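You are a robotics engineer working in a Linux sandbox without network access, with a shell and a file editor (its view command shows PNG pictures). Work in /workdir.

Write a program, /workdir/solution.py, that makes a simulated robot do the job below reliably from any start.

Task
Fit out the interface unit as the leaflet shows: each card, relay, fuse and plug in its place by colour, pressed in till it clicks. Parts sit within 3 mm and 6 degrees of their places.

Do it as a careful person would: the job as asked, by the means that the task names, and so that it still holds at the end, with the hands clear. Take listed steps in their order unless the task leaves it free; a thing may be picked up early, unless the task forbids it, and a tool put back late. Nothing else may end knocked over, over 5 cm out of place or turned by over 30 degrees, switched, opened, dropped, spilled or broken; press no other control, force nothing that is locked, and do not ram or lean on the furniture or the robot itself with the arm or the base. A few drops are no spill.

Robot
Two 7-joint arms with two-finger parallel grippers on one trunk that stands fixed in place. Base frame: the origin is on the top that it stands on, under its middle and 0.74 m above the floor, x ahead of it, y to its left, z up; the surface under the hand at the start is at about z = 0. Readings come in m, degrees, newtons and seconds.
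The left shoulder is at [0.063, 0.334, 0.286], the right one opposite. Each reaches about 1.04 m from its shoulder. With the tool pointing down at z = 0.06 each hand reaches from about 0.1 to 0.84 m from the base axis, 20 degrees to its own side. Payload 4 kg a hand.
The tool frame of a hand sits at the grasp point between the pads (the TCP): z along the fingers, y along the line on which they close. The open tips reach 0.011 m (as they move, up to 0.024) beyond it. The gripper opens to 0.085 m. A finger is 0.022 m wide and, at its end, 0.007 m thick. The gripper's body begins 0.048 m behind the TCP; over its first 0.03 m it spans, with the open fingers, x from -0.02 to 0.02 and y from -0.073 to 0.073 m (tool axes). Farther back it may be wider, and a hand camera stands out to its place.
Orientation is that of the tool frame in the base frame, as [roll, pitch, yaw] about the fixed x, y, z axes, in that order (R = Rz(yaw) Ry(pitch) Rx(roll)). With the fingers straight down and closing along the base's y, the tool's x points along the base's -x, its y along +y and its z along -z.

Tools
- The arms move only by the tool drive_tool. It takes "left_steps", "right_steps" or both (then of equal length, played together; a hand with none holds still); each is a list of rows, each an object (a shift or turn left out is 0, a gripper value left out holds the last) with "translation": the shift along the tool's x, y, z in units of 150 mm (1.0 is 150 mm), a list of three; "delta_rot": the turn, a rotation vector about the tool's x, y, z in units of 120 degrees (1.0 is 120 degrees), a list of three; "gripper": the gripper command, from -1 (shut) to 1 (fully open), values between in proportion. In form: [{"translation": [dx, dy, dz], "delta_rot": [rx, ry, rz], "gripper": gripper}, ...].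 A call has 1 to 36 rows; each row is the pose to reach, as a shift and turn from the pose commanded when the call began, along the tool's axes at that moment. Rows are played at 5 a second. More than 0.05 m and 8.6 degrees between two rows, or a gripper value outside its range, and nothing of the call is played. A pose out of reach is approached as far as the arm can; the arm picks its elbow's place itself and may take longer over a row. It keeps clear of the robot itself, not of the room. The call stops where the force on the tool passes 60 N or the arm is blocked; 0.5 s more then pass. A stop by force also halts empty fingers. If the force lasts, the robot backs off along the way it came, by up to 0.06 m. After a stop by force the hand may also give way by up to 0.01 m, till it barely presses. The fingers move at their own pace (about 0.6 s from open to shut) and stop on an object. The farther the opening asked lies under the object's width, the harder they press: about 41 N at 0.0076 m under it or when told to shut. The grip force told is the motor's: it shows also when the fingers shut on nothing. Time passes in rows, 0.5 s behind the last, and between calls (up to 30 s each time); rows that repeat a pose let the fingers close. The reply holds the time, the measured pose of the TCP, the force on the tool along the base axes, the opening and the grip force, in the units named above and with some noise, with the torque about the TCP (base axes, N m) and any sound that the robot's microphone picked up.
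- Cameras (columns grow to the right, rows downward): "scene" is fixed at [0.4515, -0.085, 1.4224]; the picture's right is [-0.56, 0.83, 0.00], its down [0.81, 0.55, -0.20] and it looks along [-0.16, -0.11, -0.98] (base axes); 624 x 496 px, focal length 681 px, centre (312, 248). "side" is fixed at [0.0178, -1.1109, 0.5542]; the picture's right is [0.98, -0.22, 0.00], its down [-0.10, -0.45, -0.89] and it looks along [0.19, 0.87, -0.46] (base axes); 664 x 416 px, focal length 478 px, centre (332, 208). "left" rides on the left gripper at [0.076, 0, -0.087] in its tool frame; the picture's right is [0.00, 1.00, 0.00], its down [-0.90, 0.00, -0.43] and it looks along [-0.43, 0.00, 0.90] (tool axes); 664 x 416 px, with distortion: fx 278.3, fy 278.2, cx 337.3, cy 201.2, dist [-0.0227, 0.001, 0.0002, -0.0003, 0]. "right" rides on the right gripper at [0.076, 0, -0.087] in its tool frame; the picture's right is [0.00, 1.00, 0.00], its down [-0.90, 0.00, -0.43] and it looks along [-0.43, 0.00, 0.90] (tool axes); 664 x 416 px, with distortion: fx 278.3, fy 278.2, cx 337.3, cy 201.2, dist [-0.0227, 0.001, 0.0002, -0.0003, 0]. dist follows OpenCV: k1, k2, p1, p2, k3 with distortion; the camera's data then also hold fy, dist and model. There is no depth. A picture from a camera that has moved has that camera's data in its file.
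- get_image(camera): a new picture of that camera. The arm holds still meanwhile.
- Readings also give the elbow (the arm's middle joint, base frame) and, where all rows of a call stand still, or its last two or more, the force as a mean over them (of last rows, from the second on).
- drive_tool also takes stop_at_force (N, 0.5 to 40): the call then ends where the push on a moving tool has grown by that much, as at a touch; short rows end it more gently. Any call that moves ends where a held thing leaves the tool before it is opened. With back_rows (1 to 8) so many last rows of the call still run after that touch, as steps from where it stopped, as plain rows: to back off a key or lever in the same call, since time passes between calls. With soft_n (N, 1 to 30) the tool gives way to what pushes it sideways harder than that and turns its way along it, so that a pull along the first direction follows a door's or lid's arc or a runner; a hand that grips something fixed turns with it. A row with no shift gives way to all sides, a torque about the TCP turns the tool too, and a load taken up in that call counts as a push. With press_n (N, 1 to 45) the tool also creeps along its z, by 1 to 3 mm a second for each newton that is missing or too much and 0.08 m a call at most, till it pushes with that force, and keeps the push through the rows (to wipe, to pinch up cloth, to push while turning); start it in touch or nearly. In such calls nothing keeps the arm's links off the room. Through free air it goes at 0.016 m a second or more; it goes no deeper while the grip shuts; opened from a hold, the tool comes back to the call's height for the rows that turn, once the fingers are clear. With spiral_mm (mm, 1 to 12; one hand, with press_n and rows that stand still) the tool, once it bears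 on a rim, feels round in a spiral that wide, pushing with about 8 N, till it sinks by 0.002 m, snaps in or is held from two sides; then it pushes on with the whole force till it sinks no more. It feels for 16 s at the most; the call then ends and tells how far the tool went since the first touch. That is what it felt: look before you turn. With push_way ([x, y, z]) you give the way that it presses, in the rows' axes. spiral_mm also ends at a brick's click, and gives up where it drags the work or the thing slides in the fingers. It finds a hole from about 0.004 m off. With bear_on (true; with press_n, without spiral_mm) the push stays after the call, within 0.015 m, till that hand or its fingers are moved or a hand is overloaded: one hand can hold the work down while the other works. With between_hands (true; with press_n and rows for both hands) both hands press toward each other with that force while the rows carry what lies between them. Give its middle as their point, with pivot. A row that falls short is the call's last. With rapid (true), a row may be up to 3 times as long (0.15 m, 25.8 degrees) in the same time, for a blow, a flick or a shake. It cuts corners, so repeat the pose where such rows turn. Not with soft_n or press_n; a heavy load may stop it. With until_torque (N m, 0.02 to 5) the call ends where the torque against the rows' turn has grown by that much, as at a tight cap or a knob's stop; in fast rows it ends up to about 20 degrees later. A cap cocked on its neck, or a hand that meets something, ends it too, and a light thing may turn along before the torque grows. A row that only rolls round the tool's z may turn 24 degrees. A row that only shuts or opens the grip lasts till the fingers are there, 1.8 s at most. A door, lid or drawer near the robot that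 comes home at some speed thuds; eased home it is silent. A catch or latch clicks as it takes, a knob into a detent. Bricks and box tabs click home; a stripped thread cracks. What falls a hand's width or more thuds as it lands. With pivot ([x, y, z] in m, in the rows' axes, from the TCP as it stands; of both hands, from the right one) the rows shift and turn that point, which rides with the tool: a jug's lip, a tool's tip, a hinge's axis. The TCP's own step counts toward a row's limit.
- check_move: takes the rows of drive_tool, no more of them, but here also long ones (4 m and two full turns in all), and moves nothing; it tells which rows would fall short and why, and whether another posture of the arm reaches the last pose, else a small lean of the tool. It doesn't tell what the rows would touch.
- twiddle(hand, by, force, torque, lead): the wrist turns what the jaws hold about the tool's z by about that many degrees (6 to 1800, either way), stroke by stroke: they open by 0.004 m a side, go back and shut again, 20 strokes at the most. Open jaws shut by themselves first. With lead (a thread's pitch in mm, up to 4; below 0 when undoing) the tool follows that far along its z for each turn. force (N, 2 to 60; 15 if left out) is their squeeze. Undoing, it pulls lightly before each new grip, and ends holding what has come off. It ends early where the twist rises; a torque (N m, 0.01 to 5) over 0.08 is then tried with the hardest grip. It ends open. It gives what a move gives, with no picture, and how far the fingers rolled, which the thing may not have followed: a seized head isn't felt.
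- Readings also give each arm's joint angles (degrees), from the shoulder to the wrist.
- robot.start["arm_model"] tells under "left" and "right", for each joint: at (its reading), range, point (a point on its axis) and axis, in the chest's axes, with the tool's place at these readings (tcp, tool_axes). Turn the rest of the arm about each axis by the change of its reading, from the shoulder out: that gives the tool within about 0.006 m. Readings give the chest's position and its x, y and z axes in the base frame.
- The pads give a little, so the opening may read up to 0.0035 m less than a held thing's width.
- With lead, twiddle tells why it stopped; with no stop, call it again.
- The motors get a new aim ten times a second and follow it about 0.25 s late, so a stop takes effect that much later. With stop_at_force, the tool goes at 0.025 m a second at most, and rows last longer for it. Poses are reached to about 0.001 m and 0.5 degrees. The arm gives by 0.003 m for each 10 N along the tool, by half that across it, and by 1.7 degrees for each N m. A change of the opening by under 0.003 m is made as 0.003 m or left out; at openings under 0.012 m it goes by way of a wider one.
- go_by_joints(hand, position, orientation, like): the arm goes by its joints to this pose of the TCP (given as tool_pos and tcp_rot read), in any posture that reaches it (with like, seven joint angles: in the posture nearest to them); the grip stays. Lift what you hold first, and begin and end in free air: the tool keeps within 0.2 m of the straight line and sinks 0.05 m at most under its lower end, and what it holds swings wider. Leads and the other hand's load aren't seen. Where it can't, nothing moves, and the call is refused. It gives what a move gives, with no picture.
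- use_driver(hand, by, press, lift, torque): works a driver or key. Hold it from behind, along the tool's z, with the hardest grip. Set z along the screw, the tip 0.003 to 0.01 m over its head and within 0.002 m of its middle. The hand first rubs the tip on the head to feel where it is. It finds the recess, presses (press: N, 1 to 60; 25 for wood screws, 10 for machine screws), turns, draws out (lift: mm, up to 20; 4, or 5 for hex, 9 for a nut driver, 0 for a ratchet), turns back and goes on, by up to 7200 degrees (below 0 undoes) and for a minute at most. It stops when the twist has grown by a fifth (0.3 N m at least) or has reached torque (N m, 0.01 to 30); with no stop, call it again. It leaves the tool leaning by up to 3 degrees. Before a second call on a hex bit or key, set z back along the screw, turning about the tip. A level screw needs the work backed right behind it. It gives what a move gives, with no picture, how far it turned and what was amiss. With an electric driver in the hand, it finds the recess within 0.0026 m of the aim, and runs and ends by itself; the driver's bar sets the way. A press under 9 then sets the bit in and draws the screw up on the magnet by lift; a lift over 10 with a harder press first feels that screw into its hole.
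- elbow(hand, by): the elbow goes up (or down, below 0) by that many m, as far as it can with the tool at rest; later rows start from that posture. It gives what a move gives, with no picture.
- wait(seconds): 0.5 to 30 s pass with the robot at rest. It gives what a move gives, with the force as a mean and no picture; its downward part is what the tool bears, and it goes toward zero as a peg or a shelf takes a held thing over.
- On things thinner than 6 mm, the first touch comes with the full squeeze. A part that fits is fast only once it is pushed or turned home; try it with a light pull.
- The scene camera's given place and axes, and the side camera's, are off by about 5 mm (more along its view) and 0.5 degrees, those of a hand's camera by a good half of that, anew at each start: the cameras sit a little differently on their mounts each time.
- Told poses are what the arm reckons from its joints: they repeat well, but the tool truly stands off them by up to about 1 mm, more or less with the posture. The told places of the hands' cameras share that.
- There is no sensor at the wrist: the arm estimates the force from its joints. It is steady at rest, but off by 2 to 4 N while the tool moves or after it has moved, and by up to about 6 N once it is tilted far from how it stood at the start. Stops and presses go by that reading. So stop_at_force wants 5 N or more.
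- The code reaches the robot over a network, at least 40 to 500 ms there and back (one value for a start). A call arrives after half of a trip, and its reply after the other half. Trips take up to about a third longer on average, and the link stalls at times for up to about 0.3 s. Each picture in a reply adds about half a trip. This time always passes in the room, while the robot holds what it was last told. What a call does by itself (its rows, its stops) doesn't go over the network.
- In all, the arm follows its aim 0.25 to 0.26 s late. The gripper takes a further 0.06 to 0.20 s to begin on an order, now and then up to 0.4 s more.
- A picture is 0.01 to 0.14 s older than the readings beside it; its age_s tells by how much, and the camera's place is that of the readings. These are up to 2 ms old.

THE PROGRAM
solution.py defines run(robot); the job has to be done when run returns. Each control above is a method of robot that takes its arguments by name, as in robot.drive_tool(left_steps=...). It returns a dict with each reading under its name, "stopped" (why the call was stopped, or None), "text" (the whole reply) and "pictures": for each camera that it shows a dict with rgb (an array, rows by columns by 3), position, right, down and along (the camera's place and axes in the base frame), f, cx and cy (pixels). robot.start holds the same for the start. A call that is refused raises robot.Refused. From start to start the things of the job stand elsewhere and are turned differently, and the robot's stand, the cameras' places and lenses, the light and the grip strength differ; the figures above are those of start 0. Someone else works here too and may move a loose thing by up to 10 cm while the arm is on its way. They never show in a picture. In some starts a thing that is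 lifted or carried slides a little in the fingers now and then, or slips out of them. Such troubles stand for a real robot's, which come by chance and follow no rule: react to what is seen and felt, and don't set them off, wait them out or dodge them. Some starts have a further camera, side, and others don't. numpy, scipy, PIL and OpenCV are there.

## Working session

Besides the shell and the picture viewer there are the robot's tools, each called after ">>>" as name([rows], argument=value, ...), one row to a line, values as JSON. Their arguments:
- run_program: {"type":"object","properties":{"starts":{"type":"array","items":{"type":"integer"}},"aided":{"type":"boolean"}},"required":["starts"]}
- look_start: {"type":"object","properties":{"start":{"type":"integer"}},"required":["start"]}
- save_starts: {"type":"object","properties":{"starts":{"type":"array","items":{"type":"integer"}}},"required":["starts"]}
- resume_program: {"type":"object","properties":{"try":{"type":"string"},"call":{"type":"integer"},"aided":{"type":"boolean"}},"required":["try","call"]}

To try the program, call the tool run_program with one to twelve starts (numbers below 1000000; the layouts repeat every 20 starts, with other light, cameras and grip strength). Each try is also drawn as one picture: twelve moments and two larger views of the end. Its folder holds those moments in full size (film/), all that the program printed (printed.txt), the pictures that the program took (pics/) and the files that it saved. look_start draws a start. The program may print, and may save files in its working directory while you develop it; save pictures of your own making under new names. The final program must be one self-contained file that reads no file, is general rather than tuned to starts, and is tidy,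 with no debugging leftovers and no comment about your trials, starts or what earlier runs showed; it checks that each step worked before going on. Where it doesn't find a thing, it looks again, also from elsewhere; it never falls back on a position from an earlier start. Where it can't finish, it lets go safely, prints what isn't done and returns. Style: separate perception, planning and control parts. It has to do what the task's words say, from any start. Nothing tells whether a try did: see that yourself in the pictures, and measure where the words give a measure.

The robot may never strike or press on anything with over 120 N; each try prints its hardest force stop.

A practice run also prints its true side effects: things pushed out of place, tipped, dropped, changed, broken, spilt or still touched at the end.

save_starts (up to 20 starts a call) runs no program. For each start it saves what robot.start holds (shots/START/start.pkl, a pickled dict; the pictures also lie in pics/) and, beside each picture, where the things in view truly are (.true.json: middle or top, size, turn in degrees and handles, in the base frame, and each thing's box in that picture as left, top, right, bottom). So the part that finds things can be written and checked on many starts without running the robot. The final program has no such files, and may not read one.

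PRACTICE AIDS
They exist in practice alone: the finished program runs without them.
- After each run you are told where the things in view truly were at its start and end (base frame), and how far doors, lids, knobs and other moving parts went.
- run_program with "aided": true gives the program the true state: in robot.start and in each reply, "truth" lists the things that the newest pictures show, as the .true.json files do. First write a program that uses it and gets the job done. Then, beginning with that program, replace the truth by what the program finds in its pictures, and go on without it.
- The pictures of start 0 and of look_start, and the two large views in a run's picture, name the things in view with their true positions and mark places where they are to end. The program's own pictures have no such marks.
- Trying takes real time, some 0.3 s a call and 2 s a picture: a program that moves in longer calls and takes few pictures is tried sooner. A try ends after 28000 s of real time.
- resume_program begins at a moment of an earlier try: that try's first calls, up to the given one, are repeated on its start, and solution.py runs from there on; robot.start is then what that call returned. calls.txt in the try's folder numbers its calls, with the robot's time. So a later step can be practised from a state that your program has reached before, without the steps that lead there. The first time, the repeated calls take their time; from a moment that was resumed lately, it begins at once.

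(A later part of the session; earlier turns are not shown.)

>>> run_program(starts=[60,65,66,69,70,71,72,73,74,75,76,79], aided=true)

```text
start 60: the program did not end by itself; ended at 536 s after 210 calls; force stops 0; side effects: none; picture: runs/016_start60/film.png
truly, at the start (base frame, m): red plug-in card middle [0.176, -0.005, 0.067], turned -100.0 degrees; white plug-in card middle [0.163, -0.084, 0.067], turned -100.0 degrees; yellow plug-in card middle [0.19, 0.074, 0.067], turned -100.0 degrees; green plug-in card middle [0.169, -0.044, 0.067], turned -100.0 degrees; blue plug-in card middle [0.183, 0.034, 0.067], turned -100.0 degrees; orange relay middle [0.363, -0.489, 0.03], turned -86.0 degrees; purple relay middle [0.357, -0.397, 0.03], turned -86.0 degrees; purple relay middle [0.36, -0.443, 0.03], turned -86.0 degrees; orange relay middle [0.391, -0.653, 0.011], turned 77.0 degrees; pink fuse middle [0.146, -0.535, 0.005], turned 64.0 degrees; teal fuse middle [0.296, -0.448, 0.022], turned -86.0 degrees; green terminal plug middle [0.203, -0.379, 0.008], turned 142.0 degrees; green terminal plug middle [0.202, -0.488, 0.008], turned 117.0 degrees; relay holder middle [0.33, -0.468, 0.008], turned -86.0 degrees; leaflet middle [0.595, -0.299, 0.133], turned -87.0 degrees; card holder middle [0.177, -0.003, 0.02], turned -100.0 degrees
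truly, at the end (base frame, m): red plug-in card middle [0.32, -0.039, 0.077], turned -90.0 degrees; white plug-in card middle [0.32, -0.065, 0.077], turned -90.0 degrees; yellow plug-in card middle [0.32, -0.09, 0.077], turned -90.0 degrees; green plug-in card middle [0.32, -0.116, 0.077], turned -90.0 degrees; blue plug-in card middle [0.32, -0.141, 0.077], turned -90.0 degrees; orange relay middle [0.354, -0.201, 0.047], turned -90.0 degrees; purple relay middle [0.354, -0.282, 0.047], turned -90.0 degrees; purple relay middle [0.354, -0.241, 0.048], turned -90.0 degrees; orange relay middle [0.416, -0.605, 0.011], turned 78.0 degrees; pink fuse middle [0.146, -0.535, 0.005], turned 64.0 degrees; teal fuse middle [0.296, -0.448, 0.022], turned -86.0 degrees; green terminal plug middle [0.203, -0.379, 0.008], turned 142.0 degrees; green terminal plug middle [0.202, -0.488, 0.008], turned 117.0 degrees; card holder middle [0.177, -0.003, 0.02], turned -100.0 degrees
Setback: the fingers did not close properly on the orange relay.

start 65: the program ran to its end; ended at 967 s after 329 calls; force stops 0; side effects: none; picture: runs/016_start65/film.png
truly, at the start (base frame, m): red plug-in card middle [0.431, 0.428, 0.067], turned -87.0 degrees; white plug-in card middle [0.435, 0.349, 0.067], turned -87.0 degrees; yellow plug-in card middle [0.426, 0.508, 0.067], turned -87.0 degrees; green plug-in card middle [0.433, 0.388, 0.067], turned -87.0 degrees; blue plug-in card middle [0.428, 0.468, 0.067], turned -87.0 degrees; orange relay middle [0.407, -0.206, 0.011], turned -165.0 degrees; purple relay middle [0.237, -0.102, 0.03], turned -76.0 degrees; purple relay middle [0.395, -0.114, 0.011], turned -97.0 degrees; orange relay middle [0.368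, -0.318, 0.011], turned -75.0 degrees; pink fuse middle [0.208, -0.252, 0.022], turned -76.0 degrees; teal fuse middle [0.186, -0.162, 0.022], turned -76.0 degrees; green terminal plug middle [0.175, -0.118, 0.022], turned -76.0 degrees; green terminal plug middle [0.197, -0.207, 0.022], turned -76.0 degrees; card holder middle [0.431, 0.43, 0.02], turned -87.0 degrees; leaflet middle [0.574, -0.095, 0.133], turned -89.0 degrees; relay holder middle [0.223, -0.177, 0.008], turned -76.0 degrees
truly, at the end (base frame, m): red plug-in card middle [0.32, 0.261, 0.077], turned -90.0 degrees; white plug-in card middle [0.32, 0.235, 0.077], turned -90.0 degrees; yellow plug-in card middle [0.32, 0.21, 0.077], turned -90.0 degrees; green plug-in card middle [0.32, 0.185, 0.077], turned -90.0 degrees; blue plug-in card middle [0.32, 0.159, 0.077], turned -90.0 degrees; orange relay middle [0.354, 0.097, 0.047], turned -89.0 degrees; purple relay middle [0.354, 0.058, 0.047], turned -90.0 degrees; purple relay middle [0.354, 0.018, 0.047], turned -90.0 degrees; orange relay middle [0.354, -0.023, 0.047], turned -90.0 degrees; pink fuse middle [0.28, 0.098, 0.033], turned -90.0 degrees; teal fuse middle [0.28, 0.058, 0.033], turned -90.0 degrees; green terminal plug middle [0.28, 0.018, 0.033], turned -90.0 degrees; green terminal plug middle [0.28, -0.022, 0.033], turned -90.0 degrees
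Setback: the purple relay does not click into its socket.
not done: []

start 66: the program ran to its end; ended at 812 s after 327 calls; force stops 0; side effects: none; picture: runs/016_start66/film.png
truly, at the start (base frame, m): red plug-in card middle [0.334, 0.45, 0.067], turned -109.0 degrees; white plug-in card middle [0.307, 0.374, 0.067], turned -109.0 degrees; yellow plug-in card middle [0.36, 0.525, 0.067], turned -109.0 degrees; green plug-in card middle [0.32, 0.412, 0.067], turned -109.0 degrees; blue plug-in card middle [0.347, 0.488, 0.067], turned -109.0 degrees; orange relay middle [0.447, -0.215, 0.011], turned -42.0 degrees; purple relay middle [0.144, -0.084, 0.03], turned -58.0 degrees; purple relay middle [0.33, -0.073, 0.011], turned -58.0 degrees; orange relay middle [0.339, -0.273, 0.011], turned -24.0 degrees; pink fuse middle [0.163, -0.235, 0.022], turned -58.0 degrees; teal fuse middle [0.114, -0.157, 0.022], turned -58.0 degrees; green terminal plug middle [0.09, -0.118, 0.022], turned -58.0 degrees; green terminal plug middle [0.138, -0.196, 0.022], turned -58.0 degrees; leaflet middle [0.543, 0.079, 0.133], turned -95.0 degrees; card holder middle [0.334, 0.451, 0.02], turned -109.0 degrees; relay holder middle [0.153, -0.159, 0.008], turned -58.0 degrees
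truly, at the end (base frame, m): red plug-in card middle [0.27, 0.311, 0.077], turned -90.0 degrees; white plug-in card middle [0.27, 0.285, 0.077], turned -90.0 degrees; yellow plug-in card middle [0.27, 0.26, 0.077], turned -90.0 degrees; green plug-in card middle [0.27, 0.234, 0.077], turned -90.0 degrees; blue plug-in card middle [0.27, 0.209, 0.077], turned -90.0 degrees; orange relay middle [0.304, 0.027, 0.047], turned -91.0 degrees; purple relay middle [0.304, 0.108, 0.047], turned -90.0 degrees; purple relay middle [0.304, 0.067, 0.047], turned -90.0 degrees; orange relay middle [0.304, 0.148, 0.047], turned -90.0 degrees; pink fuse middle [0.23, 0.148, 0.033], turned -90.0 degrees; teal fuse middle [0.23, 0.108, 0.033], turned -90.0 degrees; green terminal plug middle [0.23, 0.068, 0.033], turned -90.0 degrees; green terminal plug middle [0.23, 0.028, 0.033], turned -90.0 degrees
Setback: the teal fuse is not where it was.
not done: []

start 69: the program ran to its end; ended at 1062 s after 415 calls; force stops 0; side effects: none; picture: runs/016_start69/film.png
truly, at the start (base frame, m): red plug-in card middle [0.34, 0.414, 0.067], turned -67.0 degrees; white plug-in card middle [0.371, 0.341, 0.067], turned -67.0 degrees; yellow plug-in card middle [0.308, 0.488, 0.067], turned -67.0 degrees; green plug-in card middle [0.355, 0.377, 0.067], turned -67.0 degrees; blue plug-in card middle [0.324, 0.451, 0.067], turned -67.0 degrees; orange relay middle [0.434, -0.267, 0.011], turned 126.0 degrees; purple relay middle [0.332, -0.121, 0.03], turned -90.0 degrees; purple relay middle [0.406, -0.194, 0.011], turned -107.0 degrees; orange relay middle [0.378, -0.337, 0.011], turned -33.0 degrees; pink fuse middle [0.27, -0.325, 0.005], turned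 143.0 degrees; teal fuse middle [0.268, -0.167, 0.022], turned -90.0 degrees; green terminal plug middle [0.111, -0.012, 0.008], turned -13.0 degrees; green terminal plug middle [0.268, -0.213, 0.022], turned -90.0 degrees; leaflet middle [0.58, -0.039, 0.133], turned -92.0 degrees; relay holder middle [0.3, -0.19, 0.008], turned -90.0 degrees; card holder middle [0.339, 0.416, 0.02], turned -67.0 degrees
truly, at the end (base frame, m): red plug-in card middle [0.32, 0.261, 0.077], turned -90.0 degrees; white plug-in card middle [0.32, 0.235, 0.077], turned -90.0 degrees; yellow plug-in card middle [0.32, 0.21, 0.077], turned -90.0 degrees; green plug-in card middle [0.32, 0.185, 0.077], turned -90.0 degrees; blue plug-in card middle [0.32, 0.159, 0.077], turned -90.0 degrees; orange relay middle [0.354, 0.097, 0.047], turned -90.0 degrees; purple relay middle [0.354, 0.059, 0.048], turned -90.0 degrees; purple relay middle [0.354, 0.016, 0.048], turned -89.0 degrees; orange relay middle [0.354, -0.024, 0.048], turned -90.0 degrees; pink fuse middle [0.28, 0.098, 0.033], turned -89.0 degrees; teal fuse middle [0.28, 0.058, 0.033], turned -90.0 degrees; green terminal plug middle [0.28, -0.023, 0.033], turned -89.0 degrees; green terminal plug middle [0.28, 0.018, 0.033], turned -90.0 degrees
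Setback: there is no clear route for the orange relay.
Setback: the pink fuse has slipped out of the fingers.
not done: []

start 70: the program ran to its end; ended at 1626 s after 589 calls; force stops 0; side effects: none; picture: runs/016_start70/film.png
truly, at the start (base frame, m): red plug-in card middle [0.227, 0.461, 0.067], turned -67.0 degrees; white plug-in card middle [0.258, 0.387, 0.067], turned -67.0 degrees; yellow plug-in card middle [0.196, 0.535, 0.067], turned -67.0 degrees; green plug-in card middle [0.243, 0.424, 0.067], turned -67.0 degrees; blue plug-in card middle [0.212, 0.498, 0.067], turned -67.0 degrees; orange relay middle [0.441, -0.154, 0.011], turned 87.0 degrees; purple relay middle [0.332, -0.121, 0.03], turned -90.0 degrees; purple relay middle [0.332, -0.167, 0.03], turned -90.0 degrees; orange relay middle [0.45, -0.262, 0.011], turned -118.0 degrees; pink fuse middle [0.108, -0.248, 0.005], turned 39.0 degrees; teal fuse middle [0.109, -0.123, 0.005], turned -116.0 degrees; green terminal plug middle [0.098, -0.034, 0.008], turned -42.0 degrees; green terminal plug middle [0.268, -0.213, 0.022], turned -90.0 degrees; leaflet middle [0.59, 0.043, 0.133], turned -90.0 degrees; relay holder middle [0.3, -0.19, 0.008], turned -90.0 degrees; card holder middle [0.227, 0.462, 0.02], turned -67.0 degrees
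truly, at the end (base frame, m): red plug-in card middle [0.32, 0.261, 0.077], turned -90.0 degrees; white plug-in card middle [0.32, 0.235, 0.077], turned -90.0 degrees; yellow plug-in card middle [0.32, 0.21, 0.077], turned -90.0 degrees; green plug-in card middle [0.32, 0.184, 0.077], turned -90.0 degrees; blue plug-in card middle [0.32, 0.159, 0.077], turned -90.0 degrees; orange relay middle [0.354, 0.097, 0.048], turned -91.0 degrees; purple relay middle [0.354, 0.058, 0.047], turned -90.0 degrees; purple relay middle [0.354, 0.018, 0.047], turned -90.0 degrees; orange relay middle [0.354, -0.023, 0.048], turned -90.0 degrees; pink fuse middle [0.28, 0.097, 0.033], turned -90.0 degrees; teal fuse middle [0.28, 0.057, 0.033], turned -90.0 degrees; green terminal plug middle [0.28, -0.023, 0.033], turned -90.0 degrees; green terminal plug middle [0.28, 0.018, 0.033], turned -90.0 degrees
Setback: the orange relay does not click into its socket.
Setback: the pink fuse does not click into its socket.
not done: []

start 71: the program did not end by itself; ended at 309 s after 108 calls; force stops 0; side effects: none; picture: runs/016_start71/film.png
truly, at the start (base frame, m): red plug-in card middle [0.291, 0.438, 0.067], turned -95.0 degrees; white plug-in card middle [0.283, 0.359, 0.067], turned -95.0 degrees; yellow plug-in card middle [0.298, 0.518, 0.067], turned -95.0 degrees; green plug-in card middle [0.287, 0.398, 0.067], turned -95.0 degrees; blue plug-in card middle [0.294, 0.478, 0.067], turned -95.0 degrees; orange relay middle [0.332, -0.213, 0.03], turned -90.0 degrees; purple relay middle [0.431, -0.127, 0.011], turned -98.0 degrees; purple relay middle [0.403, -0.189, 0.011], turned -155.0 degrees; orange relay middle [0.312, -0.348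, 0.011], turned -3.0 degrees; pink fuse middle [0.096, -0.24, 0.005], turned -142.0 degrees; teal fuse middle [0.193, -0.234, 0.005], turned -41.0 degrees; green terminal plug middle [0.084, -0.105, 0.008], turned -177.0 degrees; green terminal plug middle [0.268, -0.213, 0.022], turned -90.0 degrees; leaflet middle [0.606, -0.003, 0.133], turned -93.0 degrees; relay holder middle [0.3, -0.19, 0.008], turned -90.0 degrees; card holder middle [0.291, 0.44, 0.02], turned -95.0 degrees
truly, at the end (base frame, m): red plug-in card middle [0.291, 0.438, 0.067], turned -95.0 degrees; white plug-in card middle [0.283, 0.359, 0.067], turned -95.0 degrees; yellow plug-in card middle [0.298, 0.518, 0.067], turned -95.0 degrees; green plug-in card middle [0.287, 0.398, 0.067], turned -95.0 degrees; blue plug-in card middle [0.294, 0.478, 0.067], turned -95.0 degrees; orange relay middle [0.332, -0.213, 0.03], turned -90.0 degrees; purple relay middle [0.431, -0.127, 0.011], turned -98.0 degrees; purple relay middle [0.403, -0.189, 0.011], turned -155.0 degrees; orange relay middle [0.312, -0.348, 0.011], turned -3.0 degrees; pink fuse middle [0.096, -0.24, 0.005], turned -142.0 degrees; teal fuse middle [0.193, -0.234, 0.005], turned -41.0 degrees; green terminal plug middle [0.084, -0.105, 0.008], turned -177.0 degrees; green terminal plug middle [0.268, -0.213, 0.022], turned -90.0 degrees; relay holder middle [0.3, -0.19, 0.008], turned -90.0 degrees

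start 72: the program did not end by itself; ended at 155 s after 53 calls; force stops 0; side effects: none; picture: runs/016_start72/film.png
truly, at the start (base frame, m): red plug-in card middle [0.261, 0.371, 0.067], turned -96.0 degrees; white plug-in card middle [0.252, 0.291, 0.067], turned -96.0 degrees; yellow plug-in card middle [0.269, 0.45, 0.067], turned -96.0 degrees; green plug-in card middle [0.257, 0.331, 0.067], turned -96.0 degrees; blue plug-in card middle [0.265, 0.411, 0.067], turned -96.0 degrees; orange relay middle [0.334, -0.293, 0.011], turned 101.0 degrees; purple relay middle [0.368, -0.159, 0.011], turned 12.0 degrees; purple relay middle [0.264, -0.169, 0.03], turned -94.0 degrees; orange relay middle [0.393, -0.258, 0.011], turned -146.0 degrees; pink fuse middle [0.168, -0.377, 0.005], turned 134.0 degrees; teal fuse middle [0.2, -0.164, 0.022], turned -94.0 degrees; green terminal plug middle [0.204, -0.118, 0.022], turned -94.0 degrees; green terminal plug middle [0.197, -0.21, 0.022], turned -94.0 degrees; leaflet middle [0.582, -0.121, 0.133], turned -90.0 degrees; relay holder middle [0.23, -0.189, 0.008], turned -94.0 degrees; card holder middle [0.261, 0.373, 0.02], turned -96.0 degrees
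truly, at the end (base frame, m): red plug-in card middle [0.261, 0.371, 0.067], turned -96.0 degrees; white plug-in card middle [0.252, 0.291, 0.067], turned -96.0 degrees; yellow plug-in card middle [0.269, 0.45, 0.067], turned -96.0 degrees; green plug-in card middle [0.257, 0.331, 0.067], turned -96.0 degrees; blue plug-in card middle [0.265, 0.411, 0.067], turned -96.0 degrees; orange relay middle [0.334, -0.293, 0.011], turned 101.0 degrees; purple relay middle [0.368, -0.159, 0.011], turned 12.0 degrees; purple relay middle [0.264, -0.169, 0.03], turned -94.0 degrees; orange relay middle [0.393, -0.258, 0.011], turned -146.0 degrees; pink fuse middle [0.168, -0.377, 0.005], turned 134.0 degrees; teal fuse middle [0.2, -0.164, 0.022], turned -94.0 degrees; green terminal plug middle [0.204, -0.118, 0.022], turned -94.0 degrees; green terminal plug middle [0.197, -0.21, 0.022], turned -94.0 degrees; leaflet middle [0.582, -0.121, 0.133], turned -90.0 degrees; relay holder middle [0.23, -0.189, 0.008], turned -94.0 degrees

start 73: the program ran to its end; ended at 648 s after 280 calls; force stops 0; side effects: none; picture: runs/016_start73/film.png
truly, at the start (base frame, m): red plug-in card middle [0.234, 0.558, 0.067], turned -73.0 degrees; white plug-in card middle [0.257, 0.482, 0.067], turned -73.0 degrees; yellow plug-in card middle [0.211, 0.635, 0.067], turned -73.0 degrees; green plug-in card middle [0.245, 0.52, 0.067], turned -73.0 degrees; blue plug-in card middle [0.222, 0.597, 0.067], turned -73.0 degrees; orange relay middle [0.341, -0.126, 0.03], turned -97.0 degrees; purple relay middle [0.352, -0.035, 0.03], turned -97.0 degrees; purple relay middle [0.347, -0.081, 0.03], turned -97.0 degrees; orange relay middle [0.253, -0.275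, 0.011], turned 91.0 degrees; pink fuse middle [0.074, -0.164, 0.005], turned -71.0 degrees; teal fuse middle [0.283, -0.073, 0.022], turned -97.0 degrees; green terminal plug middle [0.15, -0.081, 0.008], turned 31.0 degrees; green terminal plug middle [0.277, -0.119, 0.022], turned -97.0 degrees; leaflet middle [0.547, -0.041, 0.133], turned -102.0 degrees; relay holder middle [0.312, -0.1, 0.008], turned -97.0 degrees; card holder middle [0.233, 0.56, 0.02], turned -73.0 degrees
truly, at the end (base frame, m): red plug-in card middle [0.32, 0.361, 0.077], turned -90.0 degrees; white plug-in card middle [0.32, 0.335, 0.077], turned -90.0 degrees; yellow plug-in card middle [0.32, 0.31, 0.077], turned -90.0 degrees; blue plug-in card middle [0.32, 0.259, 0.077], turned -90.0 degrees; orange relay middle [0.354, 0.199, 0.047], turned -90.0 degrees; purple relay middle [0.354, 0.158, 0.047], turned -90.0 degrees; purple relay middle [0.354, 0.119, 0.048], turned -90.0 degrees; orange relay middle [0.354, 0.077, 0.047], turned -89.0 degrees; pink fuse middle [0.28, 0.197, 0.033], turned -89.0 degrees; teal fuse middle [0.28, 0.158, 0.033], turned -90.0 degrees; green terminal plug middle [0.28, 0.077, 0.033], turned -90.0 degrees; green terminal plug middle [0.28, 0.118, 0.033], turned -90.0 degrees
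not done: []

start 74: the program ran to its end; ended at 1217 s after 434 calls; force stops 0; side effects: none; picture: runs/016_start74/film.png
truly, at the start (base frame, m): red plug-in card middle [0.342, 0.464, 0.067], turned -107.0 degrees; white plug-in card middle [0.318, 0.387, 0.067], turned -107.0 degrees; yellow plug-in card middle [0.365, 0.54, 0.067], turned -107.0 degrees; green plug-in card middle [0.33, 0.425, 0.067], turned -107.0 degrees; blue plug-in card middle [0.353, 0.502, 0.067], turned -107.0 degrees; orange relay middle [0.455, -0.118, 0.011], turned 46.0 degrees; purple relay middle [0.332, -0.121, 0.03], turned -90.0 degrees; purple relay middle [0.388, -0.191, 0.011], turned -93.0 degrees; orange relay middle [0.332, -0.259, 0.03], turned -90.0 degrees; pink fuse middle [0.283, -0.368, 0.005], turned 108.0 degrees; teal fuse middle [0.268, -0.167, 0.022], turned -90.0 degrees; green terminal plug middle [0.108, 0.004, 0.008], turned 72.0 degrees; green terminal plug middle [0.198, -0.096, 0.008], turned -117.0 degrees; leaflet middle [0.608, 0.029, 0.133], turned -88.0 degrees; card holder middle [0.342, 0.465, 0.02], turned -107.0 degrees; relay holder middle [0.3, -0.19, 0.008], turned -90.0 degrees
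truly, at the end (base frame, m): red plug-in card middle [0.32, 0.261, 0.077], turned -90.0 degrees; white plug-in card middle [0.32, 0.235, 0.077], turned -90.0 degrees; yellow plug-in card middle [0.32, 0.21, 0.077], turned -90.0 degrees; green plug-in card middle [0.32, 0.184, 0.077], turned -90.0 degrees; blue plug-in card middle [0.32, 0.159, 0.077], turned -90.0 degrees; orange relay middle [0.354, -0.023, 0.047], turned -89.0 degrees; purple relay middle [0.354, 0.058, 0.047], turned -90.0 degrees; purple relay middle [0.354, 0.017, 0.047], turned -90.0 degrees; orange relay middle [0.354, 0.097, 0.047], turned -90.0 degrees; pink fuse middle [0.28, 0.098, 0.033], turned -89.0 degrees; teal fuse middle [0.28, 0.058, 0.033], turned -90.0 degrees; green terminal plug middle [0.28, -0.023, 0.033], turned -90.0 degrees; green terminal plug middle [0.28, 0.017, 0.033], turned -90.0 degrees
Setback: the green plug does not click into its socket.
Setback: the green plug does not click into its socket.
not done: []

start 75: the program ran to its end; ended at 1542 s after 569 calls; force stops 0; side effects: none; picture: runs/016_start75/film.png
truly, at the start (base frame, m): red plug-in card middle [0.31, 0.315, 0.067], turned -123.0 degrees; white plug-in card middle [0.266, 0.248, 0.067], turned -123.0 degrees; yellow plug-in card middle [0.354, 0.381, 0.067], turned -123.0 degrees; green plug-in card middle [0.288, 0.281, 0.067], turned -123.0 degrees; blue plug-in card middle [0.332, 0.348, 0.067], turned -123.0 degrees; orange relay middle [0.368, -0.294, 0.03], turned -97.0 degrees; purple relay middle [0.379, -0.203, 0.03], turned -97.0 degrees; purple relay middle [0.373, -0.249, 0.03], turned -97.0 degrees; orange relay middle [0.437, -0.424, 0.011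], turned 120.0 degrees; pink fuse middle [0.226, -0.34, 0.005], turned 176.0 degrees; teal fuse middle [0.31, -0.241, 0.022], turned -97.0 degrees; green terminal plug middle [0.139, -0.123, 0.008], turned -86.0 degrees; green terminal plug middle [0.304, -0.286, 0.022], turned -97.0 degrees; leaflet middle [0.537, -0.134, 0.133], turned -94.0 degrees; relay holder middle [0.339, -0.267, 0.008], turned -97.0 degrees; card holder middle [0.311, 0.316, 0.02], turned -123.0 degrees
truly, at the end (base frame, m): red plug-in card middle [0.32, 0.161, 0.077], turned -90.0 degrees; white plug-in card middle [0.32, 0.135, 0.077], turned -90.0 degrees; yellow plug-in card middle [0.32, 0.11, 0.077], turned -90.0 degrees; green plug-in card middle [0.32, 0.085, 0.077], turned -90.0 degrees; blue plug-in card middle [0.32, 0.059, 0.077], turned -90.0 degrees; orange relay middle [0.354, -0.002, 0.047], turned -90.0 degrees; purple relay middle [0.354, -0.042, 0.047], turned -90.0 degrees; purple relay middle [0.354, -0.082, 0.047], turned -89.0 degrees; orange relay middle [0.354, -0.123, 0.048], turned -89.0 degrees; pink fuse middle [0.28, -0.002, 0.033], turned -89.0 degrees; teal fuse middle [0.28, -0.042, 0.033], turned -90.0 degrees; green terminal plug middle [0.422, -0.224, 0.014], turned 148.0 degrees; green terminal plug middle [0.28, -0.082, 0.033], turned -89.0 degrees
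Setback: the orange relay has slipped out of the fingers.
Setback: the purple relay has slipped out of the fingers.
Setback: the fingers did not close properly on the orange relay.
Setback: the left arm was stopped on its way: stopped (left hand): the held thing left the tool; the commanded pose is now the measured one.
Setback: no green plug can be reached.
Setback: no green plug can be reached.
Setback: no green plug can be reached.
Setback: no green plug can be reached.
Setback: no green plug can be reached.
not done: [12]

start 76: the program ran to its end; ended at 636 s after 275 calls; force stops 0; side effects: none; picture: runs/016_start76/film.png
truly, at the start (base frame, m): red plug-in card middle [0.179, 0.103, 0.067], turned -72.0 degrees; white plug-in card middle [0.204, 0.026, 0.067], turned -72.0 degrees; yellow plug-in card middle [0.155, 0.179, 0.067], turned -72.0 degrees; green plug-in card middle [0.192, 0.065, 0.067], turned -72.0 degrees; blue plug-in card middle [0.167, 0.141, 0.067], turned -72.0 degrees; orange relay middle [0.41, -0.495, 0.011], turned 70.0 degrees; purple relay middle [0.41, -0.418, 0.011], turned -122.0 degrees; purple relay middle [0.332, -0.467, 0.03], turned -90.0 degrees; orange relay middle [0.493, -0.56, 0.011], turned -45.0 degrees; pink fuse middle [0.427, -0.599, 0.005], turned 15.0 degrees; teal fuse middle [0.089, -0.448, 0.005], turned 19.0 degrees; green terminal plug middle [0.268, -0.421, 0.022], turned -90.0 degrees; green terminal plug middle [0.268, -0.513, 0.022], turned -90.0 degrees; leaflet middle [0.587, -0.299, 0.133], turned -94.0 degrees; relay holder middle [0.3, -0.49, 0.008], turned -90.0 degrees
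truly, at the end (base frame, m): red plug-in card middle [0.32, -0.039, 0.077], turned -90.0 degrees; white plug-in card middle [0.32, -0.065, 0.077], turned -90.0 degrees; yellow plug-in card middle [0.32, -0.09, 0.077], turned -90.0 degrees; green plug-in card middle [0.32, -0.115, 0.077], turned -90.0 degrees; blue plug-in card middle [0.32, -0.141, 0.077], turned -90.0 degrees; orange relay middle [0.354, -0.203, 0.048], turned -89.0 degrees; purple relay middle [0.354, -0.283, 0.047], turned -90.0 degrees; purple relay middle [0.354, -0.241, 0.048], turned -90.0 degrees; orange relay middle [0.354, -0.323, 0.048], turned -91.0 degrees; pink fuse middle [0.28, -0.203, 0.033], turned -90.0 degrees; teal fuse middle [0.28, -0.243, 0.033], turned -90.0 degrees; green terminal plug middle [0.28, -0.322, 0.033], turned -90.0 degrees; green terminal plug middle [0.28, -0.282, 0.033], turned -90.0 degrees
not done: []

start 79: the program ran to its end; ended at 1090 s after 413 calls; force stops 0; side effects: none; picture: runs/016_start79/film.png
truly, at the start (base frame, m): red plug-in card middle [0.206, 0.551, 0.067], turned -58.0 degrees; white plug-in card middle [0.249, 0.484, 0.067], turned -58.0 degrees; yellow plug-in card middle [0.163, 0.619, 0.067], turned -58.0 degrees; green plug-in card middle [0.228, 0.518, 0.067], turned -58.0 degrees; blue plug-in card middle [0.185, 0.585, 0.067], turned -58.0 degrees; orange relay middle [0.385, -0.11, 0.011], turned -75.0 degrees; purple relay middle [0.332, -0.021, 0.03], turned -90.0 degrees; purple relay middle [0.376, -0.047, 0.011], turned 85.0 degrees; orange relay middle [0.398, -0.182, 0.011], turned 132.0 degrees; pink fuse middle [0.151, -0.137, 0.005], turned 94.0 degrees; teal fuse middle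 [0.193, 0.019, 0.005], turned -113.0 degrees; green terminal plug middle [0.105, 0.012, 0.008], turned -110.0 degrees; green terminal plug middle [0.142, -0.046, 0.008], turned 29.0 degrees; leaflet middle [0.571, 0.007, 0.133], turned -81.0 degrees; relay holder middle [0.3, -0.09, 0.008], turned -90.0 degrees; card holder middle [0.205, 0.553, 0.02], turned -58.0 degrees
truly, at the end (base frame, m): red plug-in card middle [0.32, 0.361, 0.077], turned -90.0 degrees; white plug-in card middle [0.32, 0.335, 0.077], turned -90.0 degrees; yellow plug-in card middle [0.32, 0.31, 0.077], turned -90.0 degrees; green plug-in card middle [0.32, 0.284, 0.077], turned -90.0 degrees; blue plug-in card middle [0.32, 0.259, 0.077], turned -90.0 degrees; orange relay middle [0.354, 0.078, 0.047], turned -89.0 degrees; purple relay middle [0.354, 0.158, 0.047], turned -90.0 degrees; purple relay middle [0.354, 0.117, 0.047], turned -89.0 degrees; orange relay middle [0.354, 0.198, 0.047], turned -90.0 degrees; pink fuse middle [0.28, 0.197, 0.033], turned -89.0 degrees; teal fuse middle [0.28, 0.158, 0.033], turned -90.0 degrees; green terminal plug middle [0.28, 0.118, 0.033], turned -90.0 degrees; green terminal plug middle [0.28, 0.078, 0.033], turned -90.0 degrees
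Setback: the green plug does not click into its socket.
not done: []
```

```bash
cd /workdir; for s in 60 71 72; do echo "--- $s"; tail -n 8 runs/016_start$s/log.txt | cut -c1-190; tail -n 3 runs/016_start$s/calls.txt; cat runs/016_start$s/printed.txt | tail -5; done; grep -h REFUSED runs/016*/log.txt | cut -c14-170 | head -40; free -m; ls -la runs/016_start60/keep.pkl runs/016_start70/keep.pkl
```

```text
--- 60
 460.1 #177 refit purple relay sup 0.69 agr 0.69 seen 0.96 moved [-0.4  0.1 -0.  -0.7  0.   0.2] truth [-0.2  0.   0. ]
 469.1 #183 held purple relay sup 0.52 agr 0.82 seen 0.76 moved [0.3 0.1 0.1 0.  0.1 0. ] truth [-0.3 -0.8 -0.3]
 469.1 #183    SLIDE true [-0.5 -0.2  0.4] fit [0.3 0.1 0.1] g [-0. -0. 10.]
 469.1 #183  sight [-0.  -0.2  0.3]
 478.8 #187   press 36.0 [ 1.3  0.1 -8.8] F [0.2, 0.6, 3.2] w 27.9 snap : it sank and bears again, or is held from two sides; the commanded pose is now 
 481.7 #189 == socket 8 orange relay loose right  cost 2.7 grip 1.7 w 28 tilt 44/45 cam-0.7 [ 353.1 -322. ] cpu 56
 492.3 #192 refit orange relay sup 0.81 agr 0.96 seen 1.00 moved [0.  0.1 0.2 0.1 0.  0. ] truth [ 0.1 -0.3  0.5]
 500.4 #197 >>> Setback: the fingers did not close properly on the orange relay.
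208 529.2 s get_image
209 535.7 s go_by_joints
210 535.9 s get_image
Setback: the fingers did not close properly on the orange relay.
--- 71
 254.2 #91 identify orange relay 1 [ 310.6 -354.4] ['0.86/0.98', '0.43/0.97', '0.30/1.00'] [-0.4 -0.1  0.5]
 264.1 #93 identify orange relay 2 [ 310.6 -354.4] ['0.80/0.97', '0.34/0.94', '0.24/0.86'] [-0.5 -0.   0.5]
 270.0 #95 identify purple relay 2 [ 397.6 -189.4] ['0.80/0.79', '0.36/0.78'] [-0.1  0.3  0.5]
 281.0 #98 identify purple relay 2 [ 427.6 -135.4] ['0.72/0.99', '0.31/0.91', '0.23/0.97'] [-0.1  0.8  0.5]
 285.7 #100 identify pink fuse 1 [ 103.6 -234.4] [] []
 296.1 #104 identify pink fuse 2 [ 103.6 -234.4] ['0.68/0.69'] [0.5 0.3 0.2]
 303.9 #106 identify teal fuse 2 [ 190.6 -228.4] ['0.75/0.80'] [-0.  -0.1  0.2]
 308.8 #108 identify green plug 2 [  85.6 -105.4] ['0.69/0.93', '0.42/0.89', '0.41/0.90'] [0.2 0.7 0.5]
106 304.1 s get_image
107 308.8 s go_by_joints
108 309.1 s get_image
--- 72
  97.5 #37 holder -94 ['purple relay', 'green plug', 'teal fuse', 'green plug']
 100.5 #39 identify orange relay 1 [ 331.  -284.9] ['0.84/0.98', '0.50/0.97', '0.60/0.79'] [-0.   0.5  0.5]
 110.6 #41 identify orange relay 2 [ 331.  -284.9] ['0.74/0.97', '0.44/0.97', '0.53/0.80'] [-0.2  0.6  0.5]
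 121.3 #43 identify orange relay 2 [ 384.7 -251.5] ['0.73/0.96', '0.44/0.96', '0.40/0.88'] [0.1 0.1 0.5]
 131.2 #46 identify purple relay 2 [ 369.  -155.6] ['0.50/0.97', '0.34/0.96', '0.15/0.83'] [1.  0.5 0.5]
 136.9 #49 identify pink fuse 1 [ 175.6 -376. ] ['0.69/0.81', '0.32/0.75', '0.24/0.68'] [-1.   0.7  0.2]
 149.5 #51 identify pink fuse 2 [ 175.6 -376. ] ['0.66/0.88'] [-0.6  0.4  0.2]
 154.7 #53 leaflet red whi yel gre blu ora pur pur ora pin tea gre gre
50 149.6 s get_image
51 154.7 s go_by_joints
52 154.8 s get_image
 REFUSED right it found no way ther [ 18.5   5.3   6.9 118.   35.3  11.4 -31.5] [ 15.1   5.   -0.1 119.   77.8 -21.  -51.9]
 REFUSED right it found no way ther [  0.2   9.3  -0.2 112.9  48.3  10.1 -25.4] [  3.    6.4  -3.1 116.4  85.7 -24.4 -47.4]
 REFUSED right it found no way ther [  0.2   9.3  -0.2 112.9  48.3  10.1 -25.4] [  7.6  -0.9  -2.2 119.8  81.8 -11.3 -41.8]
 REFUSED right it found no way ther [ 11.2   5.    5.4 121.9  26.8   2.7 -20.8] [  8.1   6.3  -1.3 123.6  70.  -27.9 -40.9]
 REFUSED right it found no way ther [ 13.3  -4.9  -0.6  45.1  94.4  44.9 -25.4] [ 13.4   8.2  -0.2  88.7  97.6  -0.3 -30.3]
 REFUSED right it found no way ther [ 13.3  -4.9  -0.6  45.1  94.4  44.9 -25.4] [ 13.6  11.2   0.9  71.8  94.9  -1.8 -26.1]
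 REFUSED right it found no way ther [ 13.3  -4.9  -0.6  45.1  94.4  44.9 -25.4] [ 12.8   3.9  -0.2  87.1 102.   -2.4 -36.8]
 REFUSED right it found no way ther [ 13.3  -4.9  -0.6  45.1  94.4  44.9 -25.4] [ 13.6  10.6   0.3  80.8  94.3  -0.6 -25.3]
REFUSED left it found no way ther [  5.4  -5.    4.   44.8   2.4  45.4 148.3] [ 35.1  31.9   0.   89.6 -10.4  73.3 149.2]
 REFUSED right it found no way ther [-69.5  23.8 -30.6 128.2 -37.6  52.5  27.1] [-71.5  53.5 -60.5 141.2  -6.5  24.1 113.4]
               total        used        free      shared  buff/cache   available
Mem:            3984         369        3039          13         802        3615
Swap:              0           0           0
-rw-r--r-- 1 agent agent 87143245 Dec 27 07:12 runs/016_start70/keep.pklls: cannot access 'runs/016_start60/keep.pkl': No such file or directory
```

```bash
cd /workdir; for s in 65 66 69 70 74 75 79; do echo "--- $s"; grep -v -e locate -e sight -e 'holder -' -e identify -e refit_unit runs/016_start$s/log.txt | awk '/== socket/{buf=""} {buf=buf substr($0,8,150) "\n"} />>> Setback/{if (buf !~ /can be reached/) printf "%s", buf; buf=""}' ; done
```

```text
--- 65
#165 == socket 7 purple relay loose left  cost 4.1 grip 1.8 w 28 tilt 35/54 cam-0.8 [353.7  17.8] cpu 47
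#168 refit purple relay sup 0.78 agr 0.98 seen 1.00 moved [ 0.   0.7 -0.8  0.4  0.  -0. ] truth [ 0.4 -0.6  0.6]
#174 held purple relay sup 0.62 agr 0.99 seen 0.74 moved [ 0.4 -0.3  0.3  0.  -0.  -0. ] truth [-0.4 -0.6 -1. ]
#174    SLIDE true [1.6 0.1 0.3] fit [ 0.4 -0.3  0.3] g [8.2 0.  5.8]
#178   press 36.0 [ 1.9 -2.1 -5.5] F [-2.5, 9.2, 10.9] w 28.1 None 
#179   press 36.0 [-0.8  1.9  0.6] F [0.0, 3.4, 9.7] w 28.1 None 
#180   press 45.0 [2.2 0.9 0.6] F [-0.5, 2.8, 11.1] w 28.1 None 
#181   move short [1.2 0.7 3.5] ang 0.5 F [-0.8  1.9  2.3]
#182 >>> Setback: the purple relay does not click into its socket.
--- 66
#255 == socket 10 teal fuse  left  cost 0.8 grip 0.2 w 11 tilt 0/0 cam-0.0 [230.1 108.6] cpu 84
#258 refit teal fuse sup 0.68 agr 0.24 seen 0.97 moved [ 0.8  0.1 -0.   0.2  0.5  0.1] truth [ 0.1 -0.7  0. ]
#258 >>> Setback: the teal fuse is not where it was.
--- 69
#205 == socket 8 orange relay loose right  cost 3.0 grip 1.7 w 28 tilt 44/45 cam+0.7 [353.2 -21.9] cpu 67
#212 refit orange relay sup 0.55 agr 0.83 seen 1.00 moved [ 0.1  0.4  0.1  0.2  0.1 -0. ] truth [-0.  -0.5  0.6]
#220   REFUSED right it found no way ther [ 13.3  -4.9  -0.6  45.1  94.4  44.9 -25.4] [ 13.4   8.2  -0.2  88.7  97.6  -0.3 -30.3]
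#221   REFUSED right it found no way ther [ 13.3  -4.9  -0.6  45.1  94.4  44.9 -25.4] [ 13.6  11.2   0.9  71.8  94.9  -1.8 -26.1]
#222   REFUSED right it found no way ther [ 13.3  -4.9  -0.6  45.1  94.4  44.9 -25.4] [ 12.8   3.9  -0.2  87.1 102.   -2.4 -36.8]
#223   REFUSED right it found no way ther [ 13.3  -4.9  -0.6  45.1  94.4  44.9 -25.4] [ 13.6  10.6   0.3  80.8  94.3  -0.6 -25.3]
#223   NO ROUTE right [ 13.3  -4.9  -0.6  45.1  94.4  44.9 -25.4] [ 13.9  29.5   0.1 133.   94.  -43.5 -25. ]
#223 >>> Setback: there is no clear route for the orange relay.
#274 == socket 9 pink fuse loose right  cost 5.8 grip 4.6 w 30 tilt 47/40 cam+0.6 [279.5  98.3] cpu 95
#278 refit pink fuse sup 0.66 agr 0.75 seen 1.00 moved [ 0.1 -0.  -1.  -0.3 -0.1 -0. ] truth [ 1.  -0.3  0.4]
#282    drive_tool heard None stopped in row 6 (right hand): the held thing left the tool; the commanded pose is now the measured one
#282   move short [-0.6  0.3  0.6] ang 0.3 F [ 1.1  1.5 -0.9]
#283 >>> Setback: the pink fuse has slipped out of the fingers.
--- 70
#297 == socket 8 orange relay loose right  cost 3.8 grip 1.7 w 28 tilt 55/34 cam-0.6 [353.2 -22.6] cpu 140
#305 refit orange relay sup 0.75 agr 0.97 seen 1.00 moved [ 0.1 -0.5 -0.1 -0.1 -0.  -0. ] truth [ 0.6 -0.6  0.6]
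#314 held orange relay sup 0.41 agr 0.90 seen 0.74 moved [ 0.8  0.   1.1 -0.   0.   0. ] truth [0.1 7.4 0.4]
#314    SLIDE true [-5.5 -0.   5. ] fit [0.8 0.  1.1] g [5.7 0.  8.2]
#318   press 36.0 [ 3.5 -0.1 -1.4] F [-2.0, 4.1, 8.3] w 28.1 None 
#319   press 45.0 [ 5.8  1.2 -0.3] F [-3.2, 6.2, 9.4] w 28.1 None 
#320   move short [0.1 2.4 2.8] ang 0.9 F [-1.2  1.2 -0.3]
#321 >>> Setback: the orange relay does not click into its socket.
#436 == socket 9 pink fuse loose left  cost 5.0 grip 4.6 w 30 tilt 52/34 cam-0.6 [279.9  97.8] cpu 211
#442 refit pink fuse sup 0.75 agr 0.95 seen 1.00 moved [ 0.  -1.4  0.7  0.   0.  -0. ] truth [-0.4 -1.1  0.2]
#450 held pink fuse sup 0.30 agr 0.93 seen 0.76 moved [ 0.4 -0.1  0.3  0.   0.1  0. ] truth [ 0.1  3.7 -1.5]
#450    SLIDE true [-1.7 -0.2  3.7] fit [ 0.4 -0.1  0.3] g [5.7 0.  8.2]
#454   press 36.0 [-0.4 -6.1 -8. ] F [-0.1, 1.2, -0.2] w 30.0 None  it sank and bears again, or is held from two sides; the commanded pose is now t
#455   press 45.0 [-0.8  0.5 -1.6] F [6.9, 7.4, 3.5] w 30.0 None 
#456   move short [3.7 2.2 2.1] ang 1.1 F [-0.3  0.9 -3.5]
#457 >>> Setback: the pink fuse does not click into its socket.
--- 74
#279 == socket 11 green plug loose left  cost 5.4 grip 4.0 w 27 tilt 44/45 cam-0.7 [279.6  17.9] cpu 80
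#284 refit green plug sup 0.72 agr 0.98 seen 1.00 moved [-0.  -0.5 -0.2 -0.5 -0.  -0. ] truth [0.1 0.  0.5]
#292 held green plug sup 0.57 agr 0.95 seen 0.76 moved [ 0.   0.3 -0.  -0.   0.1  0. ] truth [ 0.2  0.4 -0.9]
#292    SLIDE true [0.4 0.  0.9] fit [ 0.1  0.3 -0. ] g [ 7.1 -0.   7.1]
#296   press 36.0 [-0.7 -1.6 -7. ] F [-4.0, 8.7, 7.1] w 26.7 None 
#297   press 36.0 [0.3 2.4 1.3] F [-3.3, 2.2, 6.8] w 26.7 None 
#298   press 45.0 [-0.6 -2.5 -0.7] F [-1.6, 10.7, 7.4] w 27.3 None 
#299   move short [-0.5  4.   2.5] ang 1.5 F [0.4 1.8 0.1]
#300 >>> Setback: the green plug does not click into its socket.
#367 == socket 12 green plug loose left  cost 4.7 grip 3.8 w 27 tilt 49/40 cam-0.6 [279.7 -22.1] cpu 108
#370 refit green plug sup 0.63 agr 0.96 seen 1.00 moved [ 0.  -0.7 -0.2 -0.5  0.   0. ] truth [ 1.5 -0.3  0.5]
#377 held green plug sup 0.50 agr 0.88 seen 0.78 moved [ 0.3 -0.1  0.3  0.   0.  -0. ] truth [0.2 1.  0.4]
#377    SLIDE true [-0.7 -0.3  0.6] fit [ 0.3 -0.1  0.3] g [ 6.4 -0.   7.7]
#381   press 36.0 [-0.2 -2.4 -7.3] F [-4.8, 9.1, 7.4] w 26.7 None 
#382   press 36.0 [-2.1  0.6  1.1] F [2.2, 2.5, 6.5] w 27.3 None 
#383   press 45.0 [ 1.7  3.2 -0.8] F [-4.6, 1.0, 9.1] w 27.6 None 
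#384   move short [-2.6  0.1  2.7] ang 1.2 F [-0.6  1.3 -2.6]
#385 >>> Setback: the green plug does not click into its socket.
--- 75
#133 == socket 5 orange relay  right  cost 0.5 grip 0.1 w 28 tilt 0/0 cam+0.0 [354.8  -1.3] cpu 45
#135 refit orange relay sup 0.88 agr 0.79 seen 0.89 moved [-0.6 -0.3 -0.  -0.3  1.2  0.2] truth [-0.6 -0.8  0. ]
#139    drive_tool heard None stopped in row 5 (right hand): the held thing left the tool; the commanded pose is now the measured one
#139   move short [ 0.3  0.3 22.8] ang 0.1 F [ 1.8 -1.4  0.1]
#140 >>> Setback: the orange relay has slipped out of the fingers.
#199 == socket 7 purple relay  right  cost 0.3 grip 0.1 w 28 tilt 1/0 cam-0.0 [355.3 -81.3] cpu 90
#202 refit purple relay sup 0.78 agr 0.62 seen 1.00 moved [ 1.1 -0.2 -0.  -0.1  0.3  0.1] truth [-0.3 -1.1  0. ]
#206    drive_tool heard None stopped in row 6 (right hand): the held thing left the tool; the commanded pose is now the measured one
#206   move short [-0.1  0.   5.4] ang 0.1 F [0.5 1.1 1. ]
#207 >>> Setback: the purple relay has slipped out of the fingers.
#262 == socket 8 orange relay loose right  cost 3.9 grip 2.0 w 28 tilt 35/54 cam-0.8 [ 355.5 -121.3] cpu 118
#270 refit orange relay sup 0.87 agr 0.97 seen 1.00 moved [ 0.   0.3 -0.1  0.2  0.   0. ] truth [-0.2 -1.1  0.5]
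#275 >>> Setback: the fingers did not close properly on the orange relay.
#435 == socket 12 green plug loose left  cost 4.9 grip 3.6 w 27 tilt 54/34 cam-0.6 [ 281.5 -121.8] cpu 165
#439 refit green plug sup 0.55 agr 0.94 seen 1.00 moved [ 0.  -0.2  0.7  0.1  0.   0. ] truth [-0.8 -0.3  0.5]
#445    go_by_joints heard thud stopped (left hand): the held thing left the tool; the commanded pose is now the measured one
#445 >>> Setback: the left arm was stopped on its way: stopped (left hand): the held thing left the tool; the commanded pose is now the measured one.
--- 79
#301 == socket 11 green plug loose right  cost 5.1 grip 4.0 w 27 tilt 44/45 cam+0.7 [280.  117.9] cpu 82
#306 refit green plug sup 0.64 agr 0.64 seen 1.00 moved [ 0.1  0.5  0.2 -0.4 -0.   0. ] truth [ 0.1 -1.4  0.6]
#315 held green plug sup 0.67 agr 0.80 seen 0.81 moved [ 0.7 -0.2  0.9  0.   0.  -0. ] truth [-0.1 -0.9 -1.1]
#315    SLIDE true [-0.7 -0.3  1. ] fit [ 0.7 -0.2  0.9] g [-7.1  0.   7.1]
#318    drive_tool heard None stopped in row 1 (right hand): the force on the tool changed by as much as was asked; the commanded pose now lies on the
#318   move short [ 0.3  0.3 -0.5] ang 0.3 F [-0.3 -2.7 -2.1]
#319   press 36.0 [ 0.  -2.3 -6. ] F [-3.9, -4.1, 5.7] w 26.6 None 
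#320   press 36.0 [-2.5 -1.9 -7.7] F [-0.3, -1.8, 0.3] w 27.8 None : it sank and bears again, or is held from two sides; the commanded pose is now 
#321   press 45.0 [ 0.8 -3.4 -3.5] F [0.3, -1.9, -2.7] w 27.4 None : it sank and bears again, or is held from two sides; the commanded pose is now 
#322 >>> Setback: the green plug does not click into its socket.
```

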